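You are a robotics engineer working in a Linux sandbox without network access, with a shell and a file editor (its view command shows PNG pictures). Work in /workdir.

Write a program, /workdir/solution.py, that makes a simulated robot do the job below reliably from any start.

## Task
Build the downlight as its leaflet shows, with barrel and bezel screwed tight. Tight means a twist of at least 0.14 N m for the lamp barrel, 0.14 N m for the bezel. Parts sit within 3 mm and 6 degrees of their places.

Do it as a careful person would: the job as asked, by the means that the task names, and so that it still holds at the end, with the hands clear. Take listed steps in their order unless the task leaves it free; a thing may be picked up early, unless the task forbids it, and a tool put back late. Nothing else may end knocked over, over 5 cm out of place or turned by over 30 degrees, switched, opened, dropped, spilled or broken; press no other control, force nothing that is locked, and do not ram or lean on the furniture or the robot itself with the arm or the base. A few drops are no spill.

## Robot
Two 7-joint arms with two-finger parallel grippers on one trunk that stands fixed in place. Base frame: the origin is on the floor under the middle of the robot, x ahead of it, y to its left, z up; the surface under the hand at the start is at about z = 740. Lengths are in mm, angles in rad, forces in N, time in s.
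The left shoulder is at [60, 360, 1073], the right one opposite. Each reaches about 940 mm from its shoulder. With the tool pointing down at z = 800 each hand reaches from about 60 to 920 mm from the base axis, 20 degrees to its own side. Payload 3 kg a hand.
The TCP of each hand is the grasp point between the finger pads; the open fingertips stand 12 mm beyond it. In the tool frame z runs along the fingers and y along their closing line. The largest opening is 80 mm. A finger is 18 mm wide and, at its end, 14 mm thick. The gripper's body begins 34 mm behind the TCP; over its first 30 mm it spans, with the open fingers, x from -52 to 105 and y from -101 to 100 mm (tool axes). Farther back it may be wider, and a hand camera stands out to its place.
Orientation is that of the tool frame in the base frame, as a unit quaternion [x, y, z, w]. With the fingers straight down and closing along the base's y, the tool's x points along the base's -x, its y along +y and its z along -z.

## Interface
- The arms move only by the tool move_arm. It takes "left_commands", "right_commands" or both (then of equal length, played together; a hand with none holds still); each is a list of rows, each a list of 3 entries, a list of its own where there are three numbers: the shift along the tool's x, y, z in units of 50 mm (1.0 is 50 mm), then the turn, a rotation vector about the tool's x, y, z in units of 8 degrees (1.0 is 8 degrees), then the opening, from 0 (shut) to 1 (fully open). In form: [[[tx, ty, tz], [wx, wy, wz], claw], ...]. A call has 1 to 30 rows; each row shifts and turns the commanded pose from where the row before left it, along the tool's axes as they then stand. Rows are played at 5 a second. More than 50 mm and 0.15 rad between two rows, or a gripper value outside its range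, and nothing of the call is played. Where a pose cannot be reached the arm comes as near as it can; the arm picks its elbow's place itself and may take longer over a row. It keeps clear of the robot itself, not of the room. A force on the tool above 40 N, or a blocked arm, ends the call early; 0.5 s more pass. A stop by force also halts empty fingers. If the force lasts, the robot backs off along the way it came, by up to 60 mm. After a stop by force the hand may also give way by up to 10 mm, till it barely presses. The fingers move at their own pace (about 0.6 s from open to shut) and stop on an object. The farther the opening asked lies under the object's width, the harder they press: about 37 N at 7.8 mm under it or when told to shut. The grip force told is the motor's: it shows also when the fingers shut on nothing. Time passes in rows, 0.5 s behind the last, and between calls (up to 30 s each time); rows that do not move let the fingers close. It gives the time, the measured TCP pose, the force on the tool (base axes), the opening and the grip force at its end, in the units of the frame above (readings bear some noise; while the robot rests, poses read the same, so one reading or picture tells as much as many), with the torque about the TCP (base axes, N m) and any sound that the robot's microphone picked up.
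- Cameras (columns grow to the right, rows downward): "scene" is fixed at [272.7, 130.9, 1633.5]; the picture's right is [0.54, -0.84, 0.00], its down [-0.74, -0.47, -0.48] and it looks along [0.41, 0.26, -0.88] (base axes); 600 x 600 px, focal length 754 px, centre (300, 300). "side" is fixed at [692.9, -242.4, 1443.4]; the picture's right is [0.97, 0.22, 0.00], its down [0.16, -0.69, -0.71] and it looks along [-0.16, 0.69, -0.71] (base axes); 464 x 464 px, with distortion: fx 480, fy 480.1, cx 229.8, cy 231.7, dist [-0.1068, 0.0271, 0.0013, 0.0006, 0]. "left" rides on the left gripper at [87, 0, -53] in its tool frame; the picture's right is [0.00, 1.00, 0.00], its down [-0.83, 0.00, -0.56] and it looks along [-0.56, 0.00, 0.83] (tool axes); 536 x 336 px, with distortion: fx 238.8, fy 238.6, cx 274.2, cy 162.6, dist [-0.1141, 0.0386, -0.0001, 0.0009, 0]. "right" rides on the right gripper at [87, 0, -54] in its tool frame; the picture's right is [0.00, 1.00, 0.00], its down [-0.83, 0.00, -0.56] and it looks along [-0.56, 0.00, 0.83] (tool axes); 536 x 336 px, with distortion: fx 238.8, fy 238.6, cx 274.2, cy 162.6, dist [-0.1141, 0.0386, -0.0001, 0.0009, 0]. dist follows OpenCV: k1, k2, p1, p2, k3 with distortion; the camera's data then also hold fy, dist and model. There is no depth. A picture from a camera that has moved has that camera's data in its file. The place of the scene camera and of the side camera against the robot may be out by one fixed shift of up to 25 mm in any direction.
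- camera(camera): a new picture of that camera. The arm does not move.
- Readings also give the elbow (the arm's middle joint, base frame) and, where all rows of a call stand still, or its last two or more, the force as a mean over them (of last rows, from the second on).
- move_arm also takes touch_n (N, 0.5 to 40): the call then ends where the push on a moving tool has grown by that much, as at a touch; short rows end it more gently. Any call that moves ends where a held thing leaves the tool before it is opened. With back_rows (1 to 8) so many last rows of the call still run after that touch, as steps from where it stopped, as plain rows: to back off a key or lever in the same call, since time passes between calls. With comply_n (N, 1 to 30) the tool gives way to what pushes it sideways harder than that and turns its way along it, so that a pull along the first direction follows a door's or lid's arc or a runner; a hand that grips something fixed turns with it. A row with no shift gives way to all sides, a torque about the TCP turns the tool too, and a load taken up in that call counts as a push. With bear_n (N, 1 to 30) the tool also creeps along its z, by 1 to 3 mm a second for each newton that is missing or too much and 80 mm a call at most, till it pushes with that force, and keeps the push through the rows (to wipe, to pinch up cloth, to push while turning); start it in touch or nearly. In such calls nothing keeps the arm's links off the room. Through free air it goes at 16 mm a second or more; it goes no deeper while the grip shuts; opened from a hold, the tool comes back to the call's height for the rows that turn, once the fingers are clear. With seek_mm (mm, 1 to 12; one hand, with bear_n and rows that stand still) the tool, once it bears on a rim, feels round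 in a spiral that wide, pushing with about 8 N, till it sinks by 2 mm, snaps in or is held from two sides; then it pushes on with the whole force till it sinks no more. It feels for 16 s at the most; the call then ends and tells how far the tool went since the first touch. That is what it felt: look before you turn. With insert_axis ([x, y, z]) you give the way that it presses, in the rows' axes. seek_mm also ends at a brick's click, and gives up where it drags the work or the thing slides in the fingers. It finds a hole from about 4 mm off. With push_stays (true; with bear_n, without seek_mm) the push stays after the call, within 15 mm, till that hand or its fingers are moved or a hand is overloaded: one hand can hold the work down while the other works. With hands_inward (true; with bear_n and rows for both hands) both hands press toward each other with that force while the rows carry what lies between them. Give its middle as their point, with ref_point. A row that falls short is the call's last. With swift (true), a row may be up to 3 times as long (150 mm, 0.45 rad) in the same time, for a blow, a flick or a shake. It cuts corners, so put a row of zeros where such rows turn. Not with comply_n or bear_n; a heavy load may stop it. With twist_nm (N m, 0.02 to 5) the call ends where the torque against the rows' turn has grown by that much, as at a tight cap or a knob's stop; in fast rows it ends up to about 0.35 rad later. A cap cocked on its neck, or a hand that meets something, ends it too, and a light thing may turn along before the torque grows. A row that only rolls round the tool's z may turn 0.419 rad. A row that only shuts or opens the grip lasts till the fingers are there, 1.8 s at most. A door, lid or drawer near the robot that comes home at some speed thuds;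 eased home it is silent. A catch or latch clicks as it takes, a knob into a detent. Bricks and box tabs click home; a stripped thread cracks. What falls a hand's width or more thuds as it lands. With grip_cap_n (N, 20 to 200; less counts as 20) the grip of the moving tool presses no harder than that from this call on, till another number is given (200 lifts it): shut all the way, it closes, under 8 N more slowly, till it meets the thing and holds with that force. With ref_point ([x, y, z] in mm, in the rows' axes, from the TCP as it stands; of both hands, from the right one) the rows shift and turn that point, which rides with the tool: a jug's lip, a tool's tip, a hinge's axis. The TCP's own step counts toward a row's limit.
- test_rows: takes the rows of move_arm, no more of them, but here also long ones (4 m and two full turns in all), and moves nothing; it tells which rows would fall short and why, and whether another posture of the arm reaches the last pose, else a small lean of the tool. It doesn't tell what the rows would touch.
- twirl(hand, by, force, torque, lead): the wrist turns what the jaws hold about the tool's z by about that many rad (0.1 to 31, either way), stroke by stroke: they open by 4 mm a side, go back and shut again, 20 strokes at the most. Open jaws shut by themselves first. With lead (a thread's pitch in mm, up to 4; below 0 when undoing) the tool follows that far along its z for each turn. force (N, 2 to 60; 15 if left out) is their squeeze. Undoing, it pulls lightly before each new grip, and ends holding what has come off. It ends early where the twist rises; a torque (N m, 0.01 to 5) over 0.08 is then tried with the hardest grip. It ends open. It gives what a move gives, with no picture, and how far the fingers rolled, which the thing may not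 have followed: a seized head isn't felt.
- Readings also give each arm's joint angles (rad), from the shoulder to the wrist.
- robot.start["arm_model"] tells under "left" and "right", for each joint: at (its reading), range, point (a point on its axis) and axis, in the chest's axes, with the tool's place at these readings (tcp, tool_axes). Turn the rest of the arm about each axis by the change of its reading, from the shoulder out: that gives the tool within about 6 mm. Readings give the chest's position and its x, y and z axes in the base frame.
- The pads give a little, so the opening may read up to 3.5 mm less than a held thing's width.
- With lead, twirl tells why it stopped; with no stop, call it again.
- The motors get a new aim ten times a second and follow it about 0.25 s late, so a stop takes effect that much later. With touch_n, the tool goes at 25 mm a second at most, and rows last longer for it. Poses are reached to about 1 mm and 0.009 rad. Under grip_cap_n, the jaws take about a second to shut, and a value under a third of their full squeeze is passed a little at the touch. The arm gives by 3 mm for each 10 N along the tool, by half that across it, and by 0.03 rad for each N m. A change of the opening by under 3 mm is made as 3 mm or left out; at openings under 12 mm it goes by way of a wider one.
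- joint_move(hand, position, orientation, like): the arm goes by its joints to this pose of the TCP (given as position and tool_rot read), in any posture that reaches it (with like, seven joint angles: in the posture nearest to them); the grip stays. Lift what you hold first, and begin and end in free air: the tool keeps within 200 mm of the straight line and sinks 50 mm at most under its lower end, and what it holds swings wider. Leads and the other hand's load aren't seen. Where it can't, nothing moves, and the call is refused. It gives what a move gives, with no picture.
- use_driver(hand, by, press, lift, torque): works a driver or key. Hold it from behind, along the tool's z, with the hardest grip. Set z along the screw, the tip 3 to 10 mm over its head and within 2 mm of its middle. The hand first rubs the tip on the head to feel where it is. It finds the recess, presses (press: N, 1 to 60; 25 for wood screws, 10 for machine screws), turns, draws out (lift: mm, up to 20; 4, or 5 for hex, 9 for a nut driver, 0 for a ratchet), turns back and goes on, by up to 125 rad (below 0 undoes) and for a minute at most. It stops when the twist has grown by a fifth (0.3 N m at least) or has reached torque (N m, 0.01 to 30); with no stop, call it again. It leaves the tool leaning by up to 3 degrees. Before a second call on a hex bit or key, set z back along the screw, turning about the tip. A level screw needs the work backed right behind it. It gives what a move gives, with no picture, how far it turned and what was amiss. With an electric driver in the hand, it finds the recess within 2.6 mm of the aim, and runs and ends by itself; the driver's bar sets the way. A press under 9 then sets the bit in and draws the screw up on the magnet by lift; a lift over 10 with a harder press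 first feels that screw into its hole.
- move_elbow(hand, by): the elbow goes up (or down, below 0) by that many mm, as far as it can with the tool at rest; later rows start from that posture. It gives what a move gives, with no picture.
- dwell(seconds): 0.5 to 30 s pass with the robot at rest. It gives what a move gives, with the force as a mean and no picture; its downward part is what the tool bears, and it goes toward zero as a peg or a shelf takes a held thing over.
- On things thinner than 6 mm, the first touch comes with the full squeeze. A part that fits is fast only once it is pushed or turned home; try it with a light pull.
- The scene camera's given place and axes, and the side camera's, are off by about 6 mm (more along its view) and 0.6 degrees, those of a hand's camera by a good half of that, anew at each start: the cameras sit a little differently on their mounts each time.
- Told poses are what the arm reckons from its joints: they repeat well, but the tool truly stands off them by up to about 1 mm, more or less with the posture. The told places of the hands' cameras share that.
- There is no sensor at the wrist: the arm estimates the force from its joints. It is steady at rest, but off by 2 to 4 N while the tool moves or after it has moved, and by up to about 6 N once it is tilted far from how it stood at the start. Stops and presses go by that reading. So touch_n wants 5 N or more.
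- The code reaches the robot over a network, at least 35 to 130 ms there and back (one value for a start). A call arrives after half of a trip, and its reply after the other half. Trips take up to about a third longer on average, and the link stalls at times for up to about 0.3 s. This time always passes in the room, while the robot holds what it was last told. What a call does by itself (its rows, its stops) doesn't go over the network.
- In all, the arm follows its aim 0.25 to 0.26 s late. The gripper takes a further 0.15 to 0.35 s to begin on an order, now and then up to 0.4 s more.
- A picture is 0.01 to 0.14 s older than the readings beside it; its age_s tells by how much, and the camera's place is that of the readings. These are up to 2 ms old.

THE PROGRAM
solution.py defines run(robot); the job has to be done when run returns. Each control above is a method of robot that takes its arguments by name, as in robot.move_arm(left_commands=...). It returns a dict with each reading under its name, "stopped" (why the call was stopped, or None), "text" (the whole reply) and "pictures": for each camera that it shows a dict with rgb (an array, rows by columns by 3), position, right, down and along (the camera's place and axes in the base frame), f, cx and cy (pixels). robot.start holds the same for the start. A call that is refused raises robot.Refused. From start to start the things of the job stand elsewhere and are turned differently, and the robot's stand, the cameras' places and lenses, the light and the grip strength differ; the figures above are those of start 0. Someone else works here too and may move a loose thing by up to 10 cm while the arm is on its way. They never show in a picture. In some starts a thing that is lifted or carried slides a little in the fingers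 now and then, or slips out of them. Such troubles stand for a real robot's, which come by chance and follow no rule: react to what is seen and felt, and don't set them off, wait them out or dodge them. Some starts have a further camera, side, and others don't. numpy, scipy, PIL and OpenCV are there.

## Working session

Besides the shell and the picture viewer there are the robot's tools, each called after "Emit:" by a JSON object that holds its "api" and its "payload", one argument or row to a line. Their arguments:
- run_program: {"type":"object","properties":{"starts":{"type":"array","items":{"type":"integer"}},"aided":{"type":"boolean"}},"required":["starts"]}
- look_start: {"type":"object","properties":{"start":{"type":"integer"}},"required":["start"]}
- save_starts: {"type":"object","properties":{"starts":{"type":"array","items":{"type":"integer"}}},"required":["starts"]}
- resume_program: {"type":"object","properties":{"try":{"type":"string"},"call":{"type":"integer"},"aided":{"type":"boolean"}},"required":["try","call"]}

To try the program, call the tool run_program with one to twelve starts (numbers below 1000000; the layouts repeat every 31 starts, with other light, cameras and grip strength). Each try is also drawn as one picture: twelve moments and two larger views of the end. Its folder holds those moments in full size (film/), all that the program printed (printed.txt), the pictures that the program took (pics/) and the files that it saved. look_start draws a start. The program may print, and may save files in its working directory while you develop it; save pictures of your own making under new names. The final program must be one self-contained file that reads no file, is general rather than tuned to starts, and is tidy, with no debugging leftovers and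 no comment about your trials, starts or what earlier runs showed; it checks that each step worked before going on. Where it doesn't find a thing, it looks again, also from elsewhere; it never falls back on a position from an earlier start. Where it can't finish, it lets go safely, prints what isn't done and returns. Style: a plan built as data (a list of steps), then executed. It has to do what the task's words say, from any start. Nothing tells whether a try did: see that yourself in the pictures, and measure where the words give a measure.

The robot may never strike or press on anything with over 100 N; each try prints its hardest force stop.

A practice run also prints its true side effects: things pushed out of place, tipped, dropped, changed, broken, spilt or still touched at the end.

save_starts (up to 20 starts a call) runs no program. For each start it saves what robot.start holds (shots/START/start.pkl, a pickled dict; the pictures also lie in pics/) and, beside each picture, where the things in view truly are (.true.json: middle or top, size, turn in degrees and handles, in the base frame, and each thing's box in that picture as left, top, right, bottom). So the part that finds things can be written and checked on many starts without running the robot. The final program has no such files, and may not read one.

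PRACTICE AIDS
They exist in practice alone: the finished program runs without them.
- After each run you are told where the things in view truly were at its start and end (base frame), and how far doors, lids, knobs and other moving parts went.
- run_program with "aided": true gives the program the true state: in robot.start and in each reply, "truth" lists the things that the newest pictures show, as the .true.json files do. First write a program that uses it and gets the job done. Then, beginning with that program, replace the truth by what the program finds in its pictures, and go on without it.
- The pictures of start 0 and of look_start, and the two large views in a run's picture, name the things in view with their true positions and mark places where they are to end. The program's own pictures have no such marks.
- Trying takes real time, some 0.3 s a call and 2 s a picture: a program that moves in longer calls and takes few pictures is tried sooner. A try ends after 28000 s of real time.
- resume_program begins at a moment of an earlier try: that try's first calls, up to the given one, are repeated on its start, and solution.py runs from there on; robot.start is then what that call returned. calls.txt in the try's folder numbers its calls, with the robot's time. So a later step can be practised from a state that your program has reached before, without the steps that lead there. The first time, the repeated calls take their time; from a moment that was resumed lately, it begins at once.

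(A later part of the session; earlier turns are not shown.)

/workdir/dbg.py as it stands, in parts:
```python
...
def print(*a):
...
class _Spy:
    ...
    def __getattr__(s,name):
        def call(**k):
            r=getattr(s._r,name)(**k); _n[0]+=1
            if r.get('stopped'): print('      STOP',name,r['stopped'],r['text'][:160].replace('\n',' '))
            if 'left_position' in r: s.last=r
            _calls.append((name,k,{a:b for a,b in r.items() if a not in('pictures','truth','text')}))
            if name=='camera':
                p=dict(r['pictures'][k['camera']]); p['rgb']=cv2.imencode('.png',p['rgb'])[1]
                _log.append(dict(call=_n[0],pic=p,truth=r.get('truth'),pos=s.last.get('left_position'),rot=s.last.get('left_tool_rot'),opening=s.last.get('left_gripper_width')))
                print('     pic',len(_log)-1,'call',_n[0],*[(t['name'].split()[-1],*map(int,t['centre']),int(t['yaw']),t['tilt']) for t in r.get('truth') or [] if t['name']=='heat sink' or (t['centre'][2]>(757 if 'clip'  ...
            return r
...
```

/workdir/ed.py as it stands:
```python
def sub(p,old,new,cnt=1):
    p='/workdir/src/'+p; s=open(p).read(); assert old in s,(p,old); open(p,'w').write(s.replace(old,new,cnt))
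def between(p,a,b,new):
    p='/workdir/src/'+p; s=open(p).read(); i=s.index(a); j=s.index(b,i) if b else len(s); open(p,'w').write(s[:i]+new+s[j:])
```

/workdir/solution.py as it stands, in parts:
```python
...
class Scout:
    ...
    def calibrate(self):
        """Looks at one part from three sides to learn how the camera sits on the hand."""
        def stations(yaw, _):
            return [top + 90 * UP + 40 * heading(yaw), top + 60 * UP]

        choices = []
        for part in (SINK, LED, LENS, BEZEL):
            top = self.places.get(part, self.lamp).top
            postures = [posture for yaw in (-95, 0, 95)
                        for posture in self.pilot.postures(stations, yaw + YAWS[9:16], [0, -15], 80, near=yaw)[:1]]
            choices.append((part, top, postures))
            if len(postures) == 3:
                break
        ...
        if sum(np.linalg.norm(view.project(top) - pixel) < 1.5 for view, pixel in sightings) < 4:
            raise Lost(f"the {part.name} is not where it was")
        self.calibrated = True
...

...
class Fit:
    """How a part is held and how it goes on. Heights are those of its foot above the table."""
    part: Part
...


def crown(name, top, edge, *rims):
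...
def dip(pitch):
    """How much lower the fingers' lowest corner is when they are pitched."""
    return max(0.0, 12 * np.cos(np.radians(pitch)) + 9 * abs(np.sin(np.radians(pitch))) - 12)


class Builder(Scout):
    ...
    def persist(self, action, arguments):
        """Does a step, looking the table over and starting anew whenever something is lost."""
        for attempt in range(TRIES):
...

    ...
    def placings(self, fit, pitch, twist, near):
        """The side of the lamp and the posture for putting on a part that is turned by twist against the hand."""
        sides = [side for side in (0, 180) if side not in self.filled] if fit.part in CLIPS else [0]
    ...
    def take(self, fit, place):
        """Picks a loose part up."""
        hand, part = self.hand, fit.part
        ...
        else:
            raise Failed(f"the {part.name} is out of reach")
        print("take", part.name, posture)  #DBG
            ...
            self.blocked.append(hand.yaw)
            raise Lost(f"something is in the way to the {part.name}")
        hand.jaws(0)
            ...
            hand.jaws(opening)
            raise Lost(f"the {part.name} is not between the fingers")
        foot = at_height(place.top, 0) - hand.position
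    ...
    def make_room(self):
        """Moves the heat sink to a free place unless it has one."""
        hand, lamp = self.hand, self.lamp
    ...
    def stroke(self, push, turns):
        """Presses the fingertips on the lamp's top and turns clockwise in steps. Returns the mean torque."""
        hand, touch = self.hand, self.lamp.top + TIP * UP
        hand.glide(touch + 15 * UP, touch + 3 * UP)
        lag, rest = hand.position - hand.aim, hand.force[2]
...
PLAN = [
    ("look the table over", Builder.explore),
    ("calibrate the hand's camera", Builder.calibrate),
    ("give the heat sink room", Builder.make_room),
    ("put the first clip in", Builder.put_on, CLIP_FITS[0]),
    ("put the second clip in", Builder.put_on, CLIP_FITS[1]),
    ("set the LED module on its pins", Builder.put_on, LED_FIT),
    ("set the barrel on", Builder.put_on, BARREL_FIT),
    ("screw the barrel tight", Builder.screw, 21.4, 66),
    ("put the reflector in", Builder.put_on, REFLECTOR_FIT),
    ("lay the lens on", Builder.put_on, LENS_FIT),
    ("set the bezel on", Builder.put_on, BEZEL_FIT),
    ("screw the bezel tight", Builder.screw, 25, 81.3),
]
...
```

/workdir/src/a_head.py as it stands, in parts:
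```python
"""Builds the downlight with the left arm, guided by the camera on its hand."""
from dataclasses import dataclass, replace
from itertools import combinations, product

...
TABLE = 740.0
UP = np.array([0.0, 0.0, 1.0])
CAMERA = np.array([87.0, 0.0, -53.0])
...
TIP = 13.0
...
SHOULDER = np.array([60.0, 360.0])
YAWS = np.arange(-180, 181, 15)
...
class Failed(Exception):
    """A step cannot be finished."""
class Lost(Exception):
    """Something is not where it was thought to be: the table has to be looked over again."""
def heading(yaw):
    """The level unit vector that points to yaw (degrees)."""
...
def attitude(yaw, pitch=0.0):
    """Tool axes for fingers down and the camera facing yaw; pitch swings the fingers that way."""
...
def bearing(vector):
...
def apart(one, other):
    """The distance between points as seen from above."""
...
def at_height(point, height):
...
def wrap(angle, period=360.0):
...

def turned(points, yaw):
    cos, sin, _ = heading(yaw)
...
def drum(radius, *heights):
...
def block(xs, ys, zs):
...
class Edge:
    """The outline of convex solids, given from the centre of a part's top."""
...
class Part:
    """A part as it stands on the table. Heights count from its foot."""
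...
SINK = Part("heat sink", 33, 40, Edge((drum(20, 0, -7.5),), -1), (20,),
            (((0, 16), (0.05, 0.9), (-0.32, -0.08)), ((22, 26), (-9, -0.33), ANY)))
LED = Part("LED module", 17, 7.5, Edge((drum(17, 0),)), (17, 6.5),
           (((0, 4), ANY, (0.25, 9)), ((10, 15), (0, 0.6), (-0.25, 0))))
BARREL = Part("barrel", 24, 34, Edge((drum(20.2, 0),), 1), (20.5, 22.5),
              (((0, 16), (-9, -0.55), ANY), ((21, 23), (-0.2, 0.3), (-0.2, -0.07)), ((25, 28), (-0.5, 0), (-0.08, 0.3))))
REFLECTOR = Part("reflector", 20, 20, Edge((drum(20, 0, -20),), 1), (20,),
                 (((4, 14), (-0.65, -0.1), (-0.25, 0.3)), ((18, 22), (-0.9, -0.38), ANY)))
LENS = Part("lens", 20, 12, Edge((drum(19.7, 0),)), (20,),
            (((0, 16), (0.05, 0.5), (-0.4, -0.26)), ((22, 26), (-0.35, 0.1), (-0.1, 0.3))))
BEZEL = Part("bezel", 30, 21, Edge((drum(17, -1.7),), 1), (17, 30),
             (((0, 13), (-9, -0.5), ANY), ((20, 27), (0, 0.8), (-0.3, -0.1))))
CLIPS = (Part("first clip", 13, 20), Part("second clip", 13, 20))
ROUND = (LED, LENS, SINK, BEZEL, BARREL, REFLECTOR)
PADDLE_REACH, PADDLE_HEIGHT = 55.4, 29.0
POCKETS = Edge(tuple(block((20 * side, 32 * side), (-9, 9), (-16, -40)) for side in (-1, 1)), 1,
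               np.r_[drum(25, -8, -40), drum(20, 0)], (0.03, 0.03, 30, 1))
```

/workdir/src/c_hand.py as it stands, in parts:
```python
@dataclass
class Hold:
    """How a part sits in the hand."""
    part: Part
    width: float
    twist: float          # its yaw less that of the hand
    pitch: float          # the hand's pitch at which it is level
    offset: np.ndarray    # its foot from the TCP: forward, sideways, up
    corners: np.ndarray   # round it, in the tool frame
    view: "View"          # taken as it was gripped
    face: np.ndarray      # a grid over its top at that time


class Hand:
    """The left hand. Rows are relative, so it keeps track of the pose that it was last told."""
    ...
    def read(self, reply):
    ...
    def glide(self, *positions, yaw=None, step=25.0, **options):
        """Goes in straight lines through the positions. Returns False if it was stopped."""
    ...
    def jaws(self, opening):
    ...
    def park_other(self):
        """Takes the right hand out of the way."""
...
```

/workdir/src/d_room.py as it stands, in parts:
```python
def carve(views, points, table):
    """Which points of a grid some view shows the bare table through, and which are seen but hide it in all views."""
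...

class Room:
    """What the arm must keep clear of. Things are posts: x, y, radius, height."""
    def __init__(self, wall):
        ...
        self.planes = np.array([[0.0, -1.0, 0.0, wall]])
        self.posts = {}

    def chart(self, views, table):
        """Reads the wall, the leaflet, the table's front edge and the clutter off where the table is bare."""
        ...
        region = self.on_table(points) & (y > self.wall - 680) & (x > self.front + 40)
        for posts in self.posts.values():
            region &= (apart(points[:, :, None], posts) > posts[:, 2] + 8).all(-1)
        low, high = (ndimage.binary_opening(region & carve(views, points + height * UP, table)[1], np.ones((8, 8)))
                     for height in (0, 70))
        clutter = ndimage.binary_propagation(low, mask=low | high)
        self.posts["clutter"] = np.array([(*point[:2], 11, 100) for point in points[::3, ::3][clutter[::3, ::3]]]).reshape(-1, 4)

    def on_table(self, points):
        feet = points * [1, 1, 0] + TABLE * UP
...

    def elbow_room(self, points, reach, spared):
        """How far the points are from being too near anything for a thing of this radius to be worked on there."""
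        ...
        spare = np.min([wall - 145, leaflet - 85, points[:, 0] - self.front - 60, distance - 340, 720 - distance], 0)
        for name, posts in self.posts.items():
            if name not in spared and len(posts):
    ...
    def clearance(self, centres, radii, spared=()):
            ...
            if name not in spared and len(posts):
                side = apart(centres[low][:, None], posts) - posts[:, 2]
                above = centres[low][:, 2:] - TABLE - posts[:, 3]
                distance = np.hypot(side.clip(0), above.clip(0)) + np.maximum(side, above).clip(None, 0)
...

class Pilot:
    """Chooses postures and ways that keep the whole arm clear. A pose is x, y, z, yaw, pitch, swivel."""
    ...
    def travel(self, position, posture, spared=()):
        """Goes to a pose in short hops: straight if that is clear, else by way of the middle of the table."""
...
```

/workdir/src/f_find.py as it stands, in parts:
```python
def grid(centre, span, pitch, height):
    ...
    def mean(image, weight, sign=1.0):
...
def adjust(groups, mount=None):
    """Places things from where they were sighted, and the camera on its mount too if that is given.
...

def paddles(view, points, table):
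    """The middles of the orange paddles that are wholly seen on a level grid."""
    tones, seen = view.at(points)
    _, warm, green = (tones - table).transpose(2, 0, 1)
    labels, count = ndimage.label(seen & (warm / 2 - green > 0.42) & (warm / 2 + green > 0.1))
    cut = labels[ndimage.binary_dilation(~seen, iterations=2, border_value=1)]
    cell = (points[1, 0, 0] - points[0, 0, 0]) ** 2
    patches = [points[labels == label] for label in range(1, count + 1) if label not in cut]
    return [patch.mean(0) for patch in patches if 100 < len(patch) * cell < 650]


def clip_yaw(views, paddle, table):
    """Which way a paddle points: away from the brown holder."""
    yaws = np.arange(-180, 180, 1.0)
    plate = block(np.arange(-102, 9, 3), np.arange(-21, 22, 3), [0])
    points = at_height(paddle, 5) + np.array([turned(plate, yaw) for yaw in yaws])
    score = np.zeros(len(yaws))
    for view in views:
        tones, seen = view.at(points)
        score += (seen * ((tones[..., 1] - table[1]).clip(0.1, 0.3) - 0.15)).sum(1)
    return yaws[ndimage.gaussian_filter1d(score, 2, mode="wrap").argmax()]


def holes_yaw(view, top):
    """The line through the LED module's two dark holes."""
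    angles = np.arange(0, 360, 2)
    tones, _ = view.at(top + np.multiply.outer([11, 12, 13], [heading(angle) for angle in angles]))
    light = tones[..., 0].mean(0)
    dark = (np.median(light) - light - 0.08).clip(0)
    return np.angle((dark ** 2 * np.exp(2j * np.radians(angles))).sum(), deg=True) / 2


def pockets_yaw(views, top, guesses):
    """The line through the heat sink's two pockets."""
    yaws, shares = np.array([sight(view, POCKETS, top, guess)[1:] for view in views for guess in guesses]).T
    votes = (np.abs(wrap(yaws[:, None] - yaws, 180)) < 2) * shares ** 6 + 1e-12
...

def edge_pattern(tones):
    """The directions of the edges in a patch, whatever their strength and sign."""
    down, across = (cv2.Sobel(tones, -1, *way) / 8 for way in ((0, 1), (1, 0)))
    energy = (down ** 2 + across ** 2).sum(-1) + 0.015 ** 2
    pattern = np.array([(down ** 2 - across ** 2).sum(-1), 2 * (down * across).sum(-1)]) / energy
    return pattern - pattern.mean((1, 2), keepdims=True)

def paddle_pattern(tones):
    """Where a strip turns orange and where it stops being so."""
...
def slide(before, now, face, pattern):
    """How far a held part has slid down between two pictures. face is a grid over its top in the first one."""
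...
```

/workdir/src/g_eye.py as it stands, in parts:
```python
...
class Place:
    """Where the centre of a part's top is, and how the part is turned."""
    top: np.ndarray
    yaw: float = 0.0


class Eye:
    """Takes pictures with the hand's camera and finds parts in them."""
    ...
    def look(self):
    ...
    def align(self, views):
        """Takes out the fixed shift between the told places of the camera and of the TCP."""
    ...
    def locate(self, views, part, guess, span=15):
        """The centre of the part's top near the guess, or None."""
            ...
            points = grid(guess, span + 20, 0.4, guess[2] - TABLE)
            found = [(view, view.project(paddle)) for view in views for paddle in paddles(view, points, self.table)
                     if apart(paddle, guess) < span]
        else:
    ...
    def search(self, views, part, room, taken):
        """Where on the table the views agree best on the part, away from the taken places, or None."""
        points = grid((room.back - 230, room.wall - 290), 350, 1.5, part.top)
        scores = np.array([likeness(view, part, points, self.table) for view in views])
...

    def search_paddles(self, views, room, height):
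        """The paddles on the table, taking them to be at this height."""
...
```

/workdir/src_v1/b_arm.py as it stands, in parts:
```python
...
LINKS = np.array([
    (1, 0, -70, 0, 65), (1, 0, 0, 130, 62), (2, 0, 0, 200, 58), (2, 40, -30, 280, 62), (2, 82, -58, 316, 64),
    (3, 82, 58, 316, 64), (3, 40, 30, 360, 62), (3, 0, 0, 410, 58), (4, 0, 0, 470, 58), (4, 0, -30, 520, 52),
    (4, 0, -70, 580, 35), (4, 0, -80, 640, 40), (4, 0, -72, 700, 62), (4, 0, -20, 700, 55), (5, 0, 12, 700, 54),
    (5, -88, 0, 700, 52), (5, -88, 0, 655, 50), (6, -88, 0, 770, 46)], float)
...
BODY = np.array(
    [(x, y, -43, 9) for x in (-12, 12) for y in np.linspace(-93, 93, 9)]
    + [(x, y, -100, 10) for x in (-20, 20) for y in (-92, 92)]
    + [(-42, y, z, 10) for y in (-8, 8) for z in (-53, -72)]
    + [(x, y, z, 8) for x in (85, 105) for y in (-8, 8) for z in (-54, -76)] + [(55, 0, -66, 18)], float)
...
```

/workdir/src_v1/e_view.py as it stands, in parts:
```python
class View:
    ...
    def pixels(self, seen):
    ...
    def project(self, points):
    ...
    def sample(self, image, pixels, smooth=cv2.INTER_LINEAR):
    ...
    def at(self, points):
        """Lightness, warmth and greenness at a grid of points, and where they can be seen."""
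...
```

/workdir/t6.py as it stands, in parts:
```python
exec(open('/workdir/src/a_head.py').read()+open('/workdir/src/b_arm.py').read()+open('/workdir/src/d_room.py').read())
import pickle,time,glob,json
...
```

```bash
cd /workdir && cp -r src src_v2 && python3 - <<'E'
from ed import *
# ---- head
sub('a_head.py','''PADDLE_REACH, PADDLE_HEIGHT = 55.4, 29.0
POCKETS = Edge(tuple(block((20 * side, 32 * side), (-9, 9), (-16, -40)) for side in (-1, 1)), 1,
               np.r_[drum(25, -8, -40), drum(20, 0)], (0.03, 0.03, 30, 1))
''','''POCKETS = Edge(tuple(block((20 * side, 32 * side), (-9, 9), (-16, -40)) for side in (-1, 1)), 1,
               np.r_[drum(25, -8, -40), drum(20, 0)], (0.03, 0.03, 30, 1))
# A clip is reckoned from the middle of its orange paddle, with x to the paddle's tip and the leg pointing down.
PADDLE = block((-10.2, 10.2), (-7, 7), (-2.7, 2.7))
STEEL = np.r_[block(range(-24, -12, 2), (-6.2, 6.2), [0]), block([-27], (-6.5, 0, 6.5), range(-14, 0, 2))]
CLIP_LENGTH, CLIP_MIDDLE = 39.0, -9.3
PADDLE_REACH, PADDLE_HEIGHT = 55.4, 28.0   # of a clip in the heat sink


@dataclass(frozen=True)
class Lie:
    """A way in which a clip comes to rest: the paddle's height, how far it hangs down and how far it is rolled."""
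    height: float
    tilt: float = 0
    roll: float = 0


LEVEL = Lie(20)
LIES = (LEVEL, Lie(7.7, 16), Lie(7.7, 0, 90), Lie(7.7, 0, -90), Lie(5, 0, 180))
''')
sub('a_head.py','CLIPS = (Part("first clip", 13, 20), Part("second clip", 13, 20))','CLIPS = (Part("first clip", 13, 20), Part("second clip", 13, 20))')
sub('a_head.py','''def turned(points, yaw):''','''def both_ways(yaw):
    """The yaws of the hand that lie along a line."""
    return wrap(yaw, 180) + np.array([-180, 0, 180])


def turned(points, yaw):''')
# ---- hand
between('c_hand.py','@dataclass\nclass Hold','class Hand','''@dataclass
class Hold:
    """How a part sits in the hand."""
    part: Part
    width: float
    corners: np.ndarray         # round it, in the tool frame
    twist: float = 0            # its yaw less that of the hand
    pitch: float = 0            # the hand's pitch at which it is level
    offset: np.ndarray = None   # its foot from the TCP at that pitch: forward, sideways, up
    view: "View" = None         # taken as it was gripped
    face: np.ndarray = None     # a grid over its top at that time


''')
# ---- room
between('d_room.py','def carve','class Room','''def carve(views, points, table, grain=5):
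    """Which points of a grid some view shows the bare table through, and which are seen but hide it in all views.

    What is narrower than grain steps of the grid is passed over."""
    bare, shown = np.zeros((2, *points.shape[:2]), bool)
    for view in views:
        tones, seen = view.at(points)
        light, warm, green = cv2.GaussianBlur(tones - table, (0, 0), 0.8).astype(np.float32).transpose(2, 0, 1)
        bare |= seen & (np.hypot(warm, 1.5 * green) < 0.06) & (light > -1)
        shown |= seen
    bare = ndimage.binary_closing(ndimage.binary_opening(bare), np.ones((grain, grain)))
    return bare, shown & ~bare


''')
sub('d_room.py','''        self.posts = {}
''','''        self.posts = {}
        self.litter = np.zeros((0, 3))   # low things, which only matter where something is to be put down
''')
between('d_room.py','''        self.posts["clutter"] = np''','    def on_table','''        feet = points[::3, ::3][clutter[::3, ::3]]
        self.posts["clutter"] = np.c_[feet[:, :2], np.tile([11, 100], (len(feet), 1))]
        self.litter = points[ndimage.binary_opening(region & carve(views, points, table, 1)[1], np.ones((3, 3)))][::4]

''')
between('d_room.py','    def elbow_room','class Pilot','''    def area(self, span, pitch, height):
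        """A grid over the middle of the table."""
        return grid((self.back - 230, self.wall - 290), span, pitch, height)

    def gap(self, points, names):
        """How far the points are from the things named, as seen from above."""
        posts = np.concatenate([np.zeros((0, 4)), *(self.posts[name] for name in names)])
        return (apart(points[:, None], posts) - posts[:, 2]).min(1, initial=1000)

    def margin(self, points):
        """How far the points are from being too near the bounds or the clutter for the hand to work there."""
        wall, leaflet = ((points * [1, 1, 0] + TABLE * UP) @ self.planes[:, :3].T + self.planes[:, 3]).T
        distance = apart(points, SHOULDER)
        return np.min([wall - 145, leaflet - 85, points[:, 0] - self.front - 60, distance - 340, 720 - distance,
                       self.gap(points, ["clutter"]) - 85, apart(points[:, None], self.litter).min(1, initial=1000) - 40], 0)

    def clearance(self, centres, radii, spared=()):
        """The least gap between each set of spheres and the room. The fingers may touch the table and what is spared."""
        gap = (centres @ self.planes[:, :3].T + self.planes[:, 3]).min(-1) - radii
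        underside, bulky = centres[..., 2] - radii - TABLE, np.arange(len(radii)) < len(LINKS) + len(BODY)
        gap = np.where(bulky, np.minimum(gap, underside), gap)
        for name, posts in self.posts.items():
            low = (underside < 150) & (bulky | (name not in spared))
            side = apart(centres[low][:, None], posts) - posts[:, 2]
            above = centres[low][:, 2:] - TABLE - posts[:, 3]
            distance = np.hypot(side.clip(0), above.clip(0)) + np.maximum(side, above).clip(None, 0)
            gap[low] = np.minimum(gap[low], distance.min(-1, initial=1000) - np.broadcast_to(radii, low.shape)[low])
        return gap.min(-1)


''')
# ---- find
between('f_find.py','def paddles','def clip_yaw','''def paddles(view, points, table):
    """The orange paddles that are wholly seen on a level grid, each as the points that it covers."""
    tones, seen = view.at(points)
    _, warm, green = (tones - table).transpose(2, 0, 1)
    labels, count = ndimage.label(seen & (warm / 2 - green > 0.42) & (warm / 2 + green > 0.1))
    cut = labels[ndimage.binary_dilation(~seen, iterations=2, border_value=1)]
    cell = (points[1, 0, 0] - points[0, 0, 0]) ** 2
    patches = [points[labels == label] for label in range(1, count + 1) if label not in cut]
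    return [patch for patch in patches if 100 < len(patch) * cell < 650]


def overlap(one, other):
    """How far the hulls of two sets of pixels are the same, from 0 to 1."""
    one, other = (cv2.convexHull(pixels.astype(np.float32)) for pixels in (one, other))
    return 2 * cv2.intersectConvexConvex(one, other)[0] / (cv2.contourArea(one) + cv2.contourArea(other))


def clip_pose(views, paddle, table):
    """The yaw and the lie that best explain the outline of a clip's paddle and the grey of its steel."""
    poses = list(product(range(-180, 180, 3), LIES))
    axes = Rotation.from_euler("ZYX", [(yaw, lie.tilt, lie.roll) for yaw, lie in poses], degrees=True).as_matrix()
    corners, steel = (paddle + np.einsum("nij,kj->nki", axes, shape) for shape in (PADDLE, STEEL))
    score = -len(views) / 20 * np.abs([paddle[2] - TABLE - lie.height for _, lie in poses])
    for view in views:
        for patch in paddles(view, grid(paddle, 22, 0.5, paddle[2] - TABLE), table):
            outline = cv2.convexHull(view.project(patch).astype(np.float32))
            score += [3 * overlap(outline, pixels) for pixels in view.project(corners)]
        tones, seen = view.at(steel)
        light, warm, _ = (tones - table).transpose(2, 0, 1)
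        score += (seen * (light > -1) * (-warm / 0.15).clip(0, 1)).mean(1)
    print("   lies", paddle, score.reshape(-1, 5).max(0) / len(views), poses[score.argmax()])  #DBG
    return poses[score.argmax()]


''')
sub('f_find.py','''    """Which way a paddle points: away from the brown holder."""''','''    """Which way the paddle of a clip in its brown holder points: away from the holder."""''')
between('f_find.py','\n\n\n\ndef edge_pattern','def edge_pattern','\n\n')
between('f_find.py','def paddle_pattern',None,'''def slide(before, now, face):
    """How far a held part has slid down between two pictures. face is a grid over its top in the first one."""
    first = edge_pattern(before.sample(before.tones, before.project(face)))
    drops = np.arange(-2, 14, 0.2)
    score = np.array([(first * edge_pattern(now.sample(now.tones, before.project(face - drop * UP)))).sum()
                      for drop in drops])
    print("    slide", round(drops[score.argmax()], 1), round(score.max() / (first ** 2).sum(), 2), round(score[abs(drops - drops[score.argmax()]) > 1.5].max() / score.max(), 2))  #DBG
    return drops[score.argmax()]


''')
# ---- eye
sub('g_eye.py','''    yaw: float = 0.0
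''','''    yaw: float = 0.0
    lie: Lie = LEVEL   # None for a clip that is out of its holder and has yet to be examined
''')
sub('g_eye.py','''            found = [(view, view.project(paddle)) for view in views for paddle in paddles(view, points, self.table)
                     if apart(paddle, guess) < span]''','''            found = [(view, view.project(patch.mean(0))) for view in views
                     for patch in paddles(view, points, self.table) if apart(patch.mean(0), guess) < span]''')
sub('g_eye.py','grid((room.back - 230, room.wall - 290), 350, 1.5, part.top)','room.area(350, 1.5, part.top)')
between('g_eye.py','    def search_paddles',None,'''    def search_paddles(self, views, room):
        """The middles of the paddles on the table, those that most views agree on first."""
        points = room.area(350, 1.5, 15)
        seen = [(view, patch.mean(0)) for view in views for patch in paddles(view, points, self.table)]
        seen, found = [(view, spot) for view, spot in seen if room.on_table(spot)], []
        while seen:
            guesses = [view.place + (spot - view.place) * (view.place[2] - TABLE - height) / (view.place[2] - spot[2])
                       for view, spot in seen for height in (15, 5, 25, 10, 20, 30)]
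            near = np.array([[np.linalg.norm(view.project(guess) - view.project(spot)) for view, spot in seen]
                             for guess in guesses])
            best = (8 - near).clip(0).sum(1).argmax()
            agreeing = [(view, view.project(spot)) for (view, spot), miss in zip(seen, near[best]) if miss < 8]
            found.append(adjust([(guesses[best], agreeing)])[0])
            print("   paddle at", found[-1], len(agreeing))  #DBG
            seen = [sighting for sighting, miss in zip(seen, near[best]) if miss >= 8]
        return found
''')
E
cat > src/h_job.py <<'E'


# ---------------------------------------------------------------- where things are

# Places to look the table over from: mm from the leaflet, mm from the wall, yaw.
CORNERS = ((120, 170, -60), (120, 400, 60), (310, 400, 60), (310, 170, -60))
SIDES = ((200, 150, -90), (210, 290, 0), (200, 480, 90))


class Scout:
    """Keeps track of the loose parts and of the lamp, which is the heat sink with all that is on it."""

    def __init__(self, hand):
        self.hand, self.pilot, self.eye = hand, Pilot(hand), Eye(hand)
        self.room = self.pilot.room
        self.places = {}                         # of the parts on the table
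        self.to_fit = [*CLIPS, *(part for part in ROUND if part is not SINK)]
        self.offered = None                      # the last part brought to the lamp, which may be on it
        self.lamp, self.crown = Place(np.zeros(3)), SINK
        self.gauged = np.zeros(3)                # where the lamp stood when its yaw was measured
        self.filled = []                         # the sides of the heat sink that have their clip
        self.views, self.groups = [], []         # of the last survey
        self.calibrated = False

    def explore(self):
        """Finds the bounds of the table and everything on it."""
        self.hand.park_other()
        views = []
        for station, pitch in (([602, 300, 1047], -34), ([680, 300, 1047], -12)):
            self.pilot.travel(station, [0, pitch, -0.5])
            views.append(self.eye.look())
        self.room.chart(views, self.eye.table)
        views += self.overview(CORNERS)
        self.room.chart(views, self.eye.table)
        self.survey(views)
        self.room.chart(self.views, self.eye.table)
        print("room", self.room.wall, self.room.back, self.room.front)  #DBG

    def tour(self, stations, postures):
        """Takes a picture at each of the stations in each of the postures."""
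        views = []
        for posture in postures:
            for station in stations(*posture[:2]):
                self.pilot.travel(station, posture)
                views.append(self.eye.look())
        return views

    def overview(self, spots):
        views = []
        for back, wall, yaw in spots:
            def stations(yaw, pitch):
                return [[self.room.back - back, self.room.wall - wall, TABLE + 300] - attitude(yaw, pitch) @ CAMERA]

            views += self.tour(stations, self.pilot.postures(stations, [yaw, yaw / 2, 0], [-25], 80, near=yaw)[:1])
        return views

    def three_sides(self, stations):
        """A posture each for the stations from the right, the front and the left, as far as there is room."""
        return [posture for yaw in (-95, 0, 95)
                for posture in self.pilot.postures(stations, yaw + YAWS[9:16], [0, -15], 80, near=yaw)[:1]]

    def survey(self, views=()):
        """Finds the lamp and all loose parts, looking again from elsewhere if one is missing."""
        views = list(views) or self.overview(CORNERS)
        try:
            self.pick_out(views)
        except Lost as trouble:
            print("   again:", trouble)  #DBG
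            self.pick_out(views + self.overview(SIDES))

    def pick_out(self, views):
        """Finds the lamp and all loose parts in these views."""
        eye, held = self.eye, self.hand.hold and self.hand.hold.part
        found = eye.search_paddles(views, self.room)
        tops, taken = {}, []
        if len(self.filled) == 2:
            if len(found) < 2:
                raise Lost("the lamp is not to be seen")
            self.lamp.top = at_height(np.mean(found[:2], 0), self.crown.top)
            taken.append(self.lamp.top)
        for part in ROUND:
            if part is not held and (part in self.to_fit or part is SINK and not taken):
                top = eye.search(views, part, self.room, [*taken, *tops.values()])
                if top is not None:
                    tops[part] = top
                elif part is not self.offered:
                    raise Lost(f"the {part.name} is not to be seen")
        self.views, self.groups = views, [(top, eye.sightings(views, part, top, 15)) for part, top in tops.items()]
        adjusted = adjust(self.groups, None if self.calibrated else eye.mount) if tops else []
        self.places = {part: Place(at_height(top, part.top)) for part, top in zip(tops, adjusted)}
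        if SINK in tops:
            self.lamp.top = self.places.pop(SINK).top
        self.follow_paddles([paddle for paddle in found if paddle[2] > TABLE + 22], 10)
        clips = [clip for clip in CLIPS if clip in self.to_fit and clip is not held]
        loose = [paddle for paddle in eye.search_paddles(views, self.room)
                 if all(np.linalg.norm(paddle - self.pocket(side)) > 12 for side in self.filled)]
        if len(loose) < len(clips):
            raise Lost("a clip is not to be seen")
        for clip, paddle in zip(clips, loose):
            self.places[clip] = Place(paddle, 0, None)
            if abs(paddle[2] - TABLE - clip.top) < 4:
                yaw = clip_yaw(views, paddle, eye.table)
                self.places[clip] = Place(at_height(paddle, clip.top), yaw)
                self.room.posts["holder"] = posts(paddle, yaw, range(-89, 0, 21), 26, 16)
        self.mark()
        print("survey", {part.name: (place.top, place.yaw) for part, place in self.places.items()}, self.lamp)  #DBG

    def follow_paddles(self, found, slack):
        """Takes the lamp's yaw from the paddles that belong to it. Returns how far it has turned clockwise."""
        lamp = self.lamp
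        ends = [end for end in found if abs(apart(end, lamp.top) - PADDLE_REACH) < slack]
        if not ends or not self.filled:
            return 0.0
        period = 360 / len(self.filled)
        turn = np.mean([wrap(lamp.yaw + self.filled[0] - bearing(end - lamp.top) - 60, period) + 60 for end in ends])
        lamp.yaw -= turn
        return turn

    def calibrate(self):
        """Looks at one part from three sides to learn how the camera sits on the hand."""
        def stations(yaw, _):
            return [top + 90 * UP + 40 * heading(yaw), top + 60 * UP]

        choices = []
        for part in (SINK, LED, LENS, BEZEL):
            top = self.places.get(part, self.lamp).top
            choices.append((part, top, self.three_sides(stations)))
            if len(choices[-1][2]) == 3:
                break
        part, top, postures = max(choices, key=lambda choice: len(choice[2]))
        views = self.tour(stations, postures)
        self.eye.align(self.views + views)
        sightings = self.eye.sightings(views, part, top, 15)
        top = adjust([(top, 3 * sightings), *self.groups], self.eye.mount)[0]
        print("mount", part.name, self.eye.mount, self.eye.shift, len(views), np.array([np.linalg.norm(view.project(top) - pixel) for view, pixel in sightings]))  #DBG
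        if sum(np.linalg.norm(view.project(top) - pixel) < 1.5 for view, pixel in sightings) < 4:
            raise Lost(f"the {part.name} is not where it was")
        self.calibrated = True
        self.pick_out(self.views)

    def examine(self, clip):
        """Looks at a clip from three sides to see how it lies."""
        def stations(yaw, _):
            return [guess + 75 * UP + 25 * heading(yaw)]

        guess = self.places[clip].top
        views = self.tour(stations, self.three_sides(stations))
        paddle = self.eye.locate(views, clip, guess, 22)
        if paddle is None:
            raise Lost(f"the {clip.name} is not where it was")
        self.places[clip] = Place(paddle, *clip_pose(views, paddle, self.eye.table))
        self.mark()

    def pocket(self, side):
        """Where the paddle of the clip on this side of the heat sink belongs."""
        return at_height(self.lamp.top + PADDLE_REACH * heading(self.lamp.yaw + side), PADDLE_HEIGHT)

    def mark(self):
        """Tells the room where the parts are."""
        for part in (*ROUND, *CLIPS):
            self.room.posts.pop(part, None)
        for part, place in self.places.items():
            steps, height = ((0, -18), 23) if part in CLIPS else ((0,), part.top)
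            self.room.posts[part] = posts(place.top, place.yaw, steps, part.radius, height)
        lamp = self.lamp
        self.room.posts["lamp"] = np.concatenate([posts(lamp.top, 0, [0], 32, max(46, self.crown.top))] + [
            posts(lamp.top, lamp.yaw + side, (36, 55), 14, 33) for side in self.filled])

    def find_lamp(self, yaw, crown):
        """Measures where the lamp stands and how it is turned, taking its top to be this crown. Returns the views."""
        hand, lamp = self.hand, self.lamp
        guess = at_height(lamp.top, crown.top)

        def stations(yaw, _):
            steep = guess + 100 * UP + 45 * heading(yaw)
            return [steep] if hand.hold and crown is not SINK else [steep, guess + 75 * UP]

        views = self.tour(stations, [self.pilot.best(stations, yaw + YAWS[6:19], [0, 15], hand.opening, near=yaw)])
        top = self.eye.locate(views, crown, guess)
        print("   lamp", top, None if top is None else top - guess)  #DBG
        if top is None or abs(top[2] - guess[2]) > 5:
            raise Lost(f"the {crown.name} is not where it should be")
        lamp.top, self.crown = at_height(top, crown.top), crown
        known = apart(top, self.gauged) < 5
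        if crown is SINK and not (known and hand.hold):
            guesses = lamp.yaw + np.arange(-12, 13, 4) if known or self.filled else range(0, 180, 4)
            lamp.yaw += wrap(pockets_yaw(views, top, guesses) - lamp.yaw, 180)
            self.gauged = top
            print("   yaw", round(lamp.yaw, 1))  #DBG
        self.mark()
        return views

    def across(self):
        """The hand's yaw, near its present one, for looking at the lamp across the line of its pockets."""
        return wrap(self.lamp.yaw + 90 - self.hand.yaw / 2, 180) + self.hand.yaw / 2

    def watch(self, posture):
        """Looks at the lamp from above. Returns how far it has turned clockwise since the last look."""
        lamp = self.lamp
        self.pilot.travel(lamp.top + 85 * UP + 30 * heading(posture[0]), posture, ("lamp",))
        view = self.eye.look()
        top = self.eye.locate([view], self.crown, lamp.top)
        if top is None:
            raise Lost("the lamp is not where it was")
        print("   moved", top - lamp.top)  #DBG
        lamp.top = at_height(top, self.crown.top)
        patches = paddles(view, grid(top, 85, 0.5, PADDLE_HEIGHT), self.eye.table)
        turn = self.follow_paddles([patch.mean(0) for patch in patches], 6)
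        print("   turned", round(turn, 1))  #DBG
        return turn
E
cat > src/i_job.py <<'E'


# ---------------------------------------------------------------- the job


@dataclass(frozen=True)
class Fit:
    """How a part is held and how it goes on. Heights are those of its foot above the table."""
    part: Part
    grip: float    # the TCP above the foot
    width: float   # between the pads
    rim: float     # where it would be caught if it were off its place
    seat: float    # where it comes to rest
    play: tuple    # how far under and over its seat it may be felt to be
    crown: Part    # what the top of the lamp then looks like
    key: float = 0  # the turn after which it fits again, 0 for any


def lamp_with(name, top, edge, *rims):
    return Part(f"lamp with the {name}", 32, top, edge, rims)


SINK_FIT = Fit(SINK, 45.5, 39, 0, 0, (0, 0), SINK, 180)
CLIP_FITS = [Fit(clip, 24, 14.2, 18.7, 8.8, (-3, 7), SINK, 360) for clip in CLIPS]
LED_FIT = Fit(LED, 13.5, 32.9, 46, 40, (-3, 3), lamp_with("LED module", 47.5, LED.edge, 17, 6.5), 180)
BARREL_FIT = Fit(BARREL, 24, 47.7, 40, 36.5, (-2.2, 1.8), lamp_with("barrel", 70.5, BARREL.edge, 20.5, 22.5))
REFLECTOR_FIT = Fit(REFLECTOR, 26, 38.9, 66, 53, (-4, 4), lamp_with("reflector", 70, Edge((drum(20, 0, -3.5),), 1), 18, 20))
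LENS_FIT = Fit(LENS, 16, 38.5, 70, 67.3, (-2.2, 1.4), lamp_with("lens", 79, Edge((drum(20, 0, -9),)), 20))
BEZEL_FIT = Fit(BEZEL, 23, 59.2, 65, 65, (-2.2, 1.3), lamp_with("bezel", 85.8, Edge((drum(29.8, 0),)), 17, 30))
PITCHES = (0, -10, 10, -20, 20, -30, 30)
TIPPING = (25, -50)   # the pitches at which a clip is gripped and let go to give it a quarter turn
LOWEST = 13.5         # the TCP above the table with the fingertips just clear of it
FEEL = 0.9 * block(range(-3, 4), range(-2, 3), [0])   # where to try when a part is caught: forward, sideways
LIGHT_PUSH, FIRM_PUSHES, TIGHT = 11, (25, 27, 29, 29), 0.18
TRIES = 6


def dip(pitch):
    """How much lower the fingers' lowest corner is when they are pitched."""
    return max(0.0, 12 * np.cos(np.radians(pitch)) + 9 * abs(np.sin(np.radians(pitch))) - 12)


def approach(top, grip, pitch):
    """Two places to look at a part from, and where the TCP grips it."""
    return [top + (rise + 1.7 * max(pitch, 0)) * UP for rise in (105, 45)] + [at_height(top, grip + dip(pitch))]


def opening_for(width):
    return min(80, width + 18)


class Builder(Scout):
    """The steps of the job."""

    def __init__(self, robot):
        super().__init__(Hand(robot))
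        self.creep = np.zeros(3)   # how the hand gives way sideways for each mm that it presses down
        self.blocked = []          # yaws at which the hand met something on its way down to the part in question

    def persist(self, action, arguments):
        """Does a step, looking the table over and starting anew whenever something is lost."""
        for attempt in range(TRIES):
            try:
                if attempt:
                    self.rise()
                    self.survey()
                return action(self, *arguments)
            except Lost as trouble:
                reason = trouble
                print("LOST", trouble)  #DBG
        raise Failed(reason)

    def rise(self):
        hand = self.hand
        hand.glide(at_height(hand.aim, max(hand.aim[2] - TABLE, 150)))
        if not hand.hold:
            hand.jaws(80)

    def withdraw(self):
        """Puts down what the hand may still hold and lifts it clear."""
        with suppress(Lost, Failed, self.hand.robot.Refused):
            if self.hand.hold:
                self.rise()
                self.lay_down(self.hand.pitch)
        with suppress(Lost, self.hand.robot.Refused):
            self.hand.glide(at_height(self.hand.aim, 200))

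    # ------------------------------------------------------------ picking up

    def ways_to(self, top, grip, width, yaws, pitches, spared):
        """The postures, the best first, in which the open fingers can come down to either side of a part."""
        yaws = [yaw for yaw in yaws if all(abs(wrap(yaw - other)) > 40 for other in self.blocked)]
        return self.pilot.postures(lambda _, pitch: approach(top, grip, pitch), yaws, pitches, opening_for(width), spared)

    def grip(self, part, point, yaw, narrowest, widest):
        """Comes down on a point and shuts the fingers."""
        hand, opening = self.hand, self.hand.opening
        hand.glide(at_height(point, hand.aim[2] - TABLE), yaw=yaw)
        if not hand.glide(point - (hand.position - hand.aim), touch_n=10):
            self.blocked.append(hand.yaw)
            raise Lost(f"something is in the way to the {part.name}")
        hand.jaws(0)
        print("   grip", hand.position - point, hand.width)  #DBG
        if not narrowest < hand.width < widest:
            hand.jaws(opening)
            raise Lost(f"the {part.name} is not between the fingers")
        self.blocked = []

    def lift(self, hold):
        hand = self.hand
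        hand.hold = hold
        del self.places[hold.part]
        self.mark()
        hand.glide(hand.aim + 20 * UP, step=10)
        hand.glide(hand.aim + 100 * UP)

    def way_to_take(self, fit):
        """The posture for picking a part up, if possible one from which it can go on the lamp, and the grip's height."""
        part, place = fit.part, self.places[fit.part]
        grip = max(LOWEST, place.top[2] - TABLE + fit.grip - part.top)
        yaws, spared = (both_ways(place.yaw), (part, "holder")) if part in CLIPS else (YAWS, (part,))
        postures = self.ways_to(place.top, grip, fit.width, yaws, PITCHES, spared)
        for posture in postures:
            if self.placing(fit, place.level_pitch(*posture[:2]), place.yaw - posture[0], 0):
                return posture, grip
        return next(iter(postures), None), grip

    def take(self, fit):
        """Picks a loose part up."""
        hand, part = self.hand, fit.part
        if part in CLIPS:
            self.set_upright(fit)
        place, (posture, grip) = self.places[part], self.way_to_take(fit)
        if posture is None:
            raise Failed(f"the {part.name} is out of reach")
        print("take", part.name, posture)  #DBG
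        hand.jaws(opening_for(fit.width))
        self.pilot.travel(approach(place.top, grip, posture[1])[0], posture)
        views = []
        for station, span in enumerate((15, 5)):
            if station:
                hand.glide(approach(place.top, grip, posture[1])[station])
            views.append(self.eye.look())
            top = self.eye.locate(views[-1:], part, place.top, span)
            if top is None:
                raise Lost(f"the {part.name} is not where it was")
            print("   seen", turned(top - place.top, -hand.yaw))  #DBG
            place.top = np.r_[top[:2], place.top[2]]
        if part is SINK:
            place.yaw = pockets_yaw(views, top, range(0, 180, 4))
        elif part is LED:
            place.yaw = holes_yaw(views[1], top)
        elif part in CLIPS and place.lie is LEVEL:
            place.yaw = clip_yaw(views, top, self.eye.table)
        yaw = hand.yaw + (wrap(place.yaw - hand.yaw, 180) if part in CLIPS else 0)
        self.grip(part, approach(place.top, grip, posture[1])[2], yaw, fit.width - 2.5, fit.width + 2.5)
        pitch, top = place.level_pitch(hand.yaw, hand.pitch), (place.top - hand.position) @ hand.tool
        solid = block((-34, 14), (-11, 11), (-23, 6)) if part in CLIPS else drum(part.radius + 2, -8 - part.top, 2)
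        hold = Hold(part, hand.width, top + turned(solid, place.yaw) @ attitude(hand.yaw, pitch), place.yaw - hand.yaw,
                    pitch, (attitude(0, pitch) @ top - part.top * UP) * [1, 0, 1])
        if part in ROUND:
            xs, ys = np.arange(-1, 1, 0.02) * (fit.width / 2 + 3), np.arange(-1, 1, 0.04) * fit.width / 4
            hold.view = self.eye.look()
            hold.face = place.top + turned(block(xs, ys, [0]), hand.yaw).reshape(len(xs), -1, 3)
        self.lift(hold)

    def set_upright(self, fit):
        """Sees to it that a clip is the right way up and within reach."""
        for _ in range(TRIES):
            if self.places[fit.part].lie is None:
                self.examine(fit.part)
            place = self.places[fit.part]
            resting = abs(place.top[2] - TABLE - place.lie.height) < 3
            if resting and not place.lie.roll and self.way_to_take(fit)[0] is not None:
                return
            self.shift_clip(fit)
        raise Failed(f"the {fit.part.name} does not turn the right way up")

    def shift_clip(self, fit):
        """Carries a clip to a free place, with a quarter turn about its length if it needs one and there is room."""
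        hand, clip, place = self.hand, fit.part, self.places[fit.part]
        height, roll = place.top[2] - TABLE, place.lie.roll
        by_ends = place.top + CLIP_MIDDLE * heading(place.yaw), LOWEST if height < 11 else height + 9, CLIP_LENGTH
        by_sides = place.top, LOWEST if height < 11 else height + 4, fit.width
        crosswise = both_ways(place.yaw + 90)
        legward = [yaw for yaw in crosswise if roll == 180 or abs(wrap(yaw - place.yaw - roll)) < 1]
        ways = [(by_ends, legward, TIPPING[:1]), (by_sides, both_ways(place.yaw), PITCHES), (by_ends, crosswise, PITCHES)]
        for spared, ((top, grip, width), yaws, pitches) in product([(clip,), (clip, "holder")], ways):
            postures = self.ways_to(top, grip, width, yaws, pitches, spared)
            if len(postures):
                break
        else:
            raise Failed(f"the {clip.name} is out of reach")
        yaw, pitch, _ = postures[0]
        print("shift", clip.name, postures[0], width, grip)  #DBG
        hand.jaws(opening_for(width))
        self.pilot.travel(approach(top, grip, pitch)[1], postures[0])
        self.grip(clip, approach(top, grip, pitch)[2], yaw, width - 11, width + 4)
        self.lift(Hold(clip, hand.width, block((-30, 30), (-30, 30), (-5, 30))))
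        self.lay_down(TIPPING[1] if yaws is legward else pitch)
        self.places[clip] = Place(at_height(hand.position, 7), 0, None)

    # ------------------------------------------------------------ putting down

    def lower(self, target, depth):
        """Steps down through target till the hand is held up, but no more than a little past depth under it."""
        hand = self.hand
        hand.glide(target + 4 * UP, touch_n=8)
        lag = hand.position - hand.aim
        for down in np.arange(-2.2, depth + 6.5, 1.2):
            hand.glide(target - down * UP - lag)
            print("      ", round(down, 1), hand.position - target, hand.force)  #DBG
            if hand.position[2] - target[2] + down > 1.2:
                break
        hand.glide(hand.position - lag + 0.3 * UP)

    def let_go(self):
        hand = self.hand
        width, hand.hold = hand.hold.width, None
        hand.jaws(width + 12)
        hand.glide(hand.aim + 60 * UP)

    def set_down(self, spot, posture):
        """Lowers what the hand holds till it stands on the table, and lets go."""
        hold = self.hand.hold
        height = 15 - hold.offset[2] if hold.part in ROUND else 30
        self.pilot.travel(at_height(spot, height + 70), posture, ("lamp",))
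        self.hand.glide(at_height(spot, height + 20))
        self.lower(at_height(spot, height - 5), height - LOWEST)
        self.let_go()

    def lay_down(self, pitch):
        """Puts what the hand holds on a free place, with the hand at this pitch."""
        hand, room = self.hand, self.room
        spots = room.area(250, 20, 0).reshape(-1, 3)
        margin = np.minimum(room.margin(spots), room.gap(spots, room.posts) - 60)
        for spot in spots[np.argsort(apart(spots, hand.position) / 50 - margin.clip(None, 30))[:40]]:
            def stations(_, pitch):
                return approach(spot, LOWEST, pitch)[::2]

            yaws = self.pilot.postures(stations, YAWS, TIPPING[:1], hand.width + 18)[:, 0]
            for posture in self.pilot.postures(stations, np.unique(yaws), [pitch], hand.width + 12, near=hand.yaw)[:1]:
                print("lay down", spot, posture)  #DBG
                return self.set_down(spot, posture)
        raise Failed(f"there is no place for the {hand.hold.part.name}")

    def site_margin(self, spots, yaw):
        """How much room is left if the lamp stands on these spots with its pockets along yaw."""
        room = self.room
        things = [name for name in room.posts if name not in ("lamp", SINK)]
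        gaps = [room.gap(spots + step * heading(yaw), things) - reach
                for step, reach in ((-PADDLE_REACH, 28), (0, 45), (PADDLE_REACH, 28))]
        return np.min([room.margin(spots), *gaps], 0)

    def make_room(self):
        """Moves the heat sink to a free place unless it has one."""
        hand, lamp = self.hand, self.lamp
        spots, yaws = self.room.area(250, 10, SINK.top).reshape(-1, 3), (90, 60, 120, 30, 150, 0)
        margins = np.array([self.site_margin(spots, yaw).clip(None, 20) for yaw in yaws])
        merit = margins - np.abs(np.subtract(yaws, 90))[:, None] / 20 - apart(spots, lamp.top) / 50
        sites = [(spots[best % len(spots)], yaws[best // len(spots)]) for best in np.argsort(-merit.ravel())[:60]]
        enough = min(0, margins.max() - 10)
        print("site", [self.site_margin(lamp.top[None], yaw)[0].round() for yaw in yaws], sites[0], margins.max())  #DBG
        if not hand.hold:
            if max(self.site_margin(lamp.top[None], yaw)[0] for yaw in yaws) >= enough:
                self.find_lamp(0, SINK)
                if self.site_margin(lamp.top[None], lamp.yaw)[0] >= enough:
                    self.find_lamp(self.across(), SINK)
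                    return
            self.places[SINK] = Place(lamp.top, lamp.yaw)
            self.mark()
            lamp.top, lamp.yaw = sites[0]
            self.take(SINK_FIT)
        hold, self.gauged = hand.hold, np.zeros(3)
        for lamp.top, lamp.yaw in sites:
            placing = self.placing(SINK_FIT, hold.pitch, hold.twist, hand.yaw)
            if placing:
                self.set_down(lamp.top - turned(hold.offset, placing[1][0]), placing[1])
                self.find_lamp(self.across(), SINK)
                return
        self.lay_down(hand.pitch)
        raise Lost("the heat sink cannot be set in a free place as it is held")

    # ------------------------------------------------------------ putting on

    def goal(self, fit, side):
        return self.pocket(side) if fit.part in CLIPS else self.lamp.top

    def placing(self, fit, pitch, twist, near):
        """The side of the lamp and the posture for putting on a part that is turned by twist against the hand."""
        for side in [side for side in (0, 180) if side not in self.filled] if fit.part in CLIPS else [0]:
            def stations(*_):
                return [at_height(self.goal(fit, side), fit.seat + fit.grip + rise) for rise in (0, 90)]

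            yaws = YAWS
            if fit.key:
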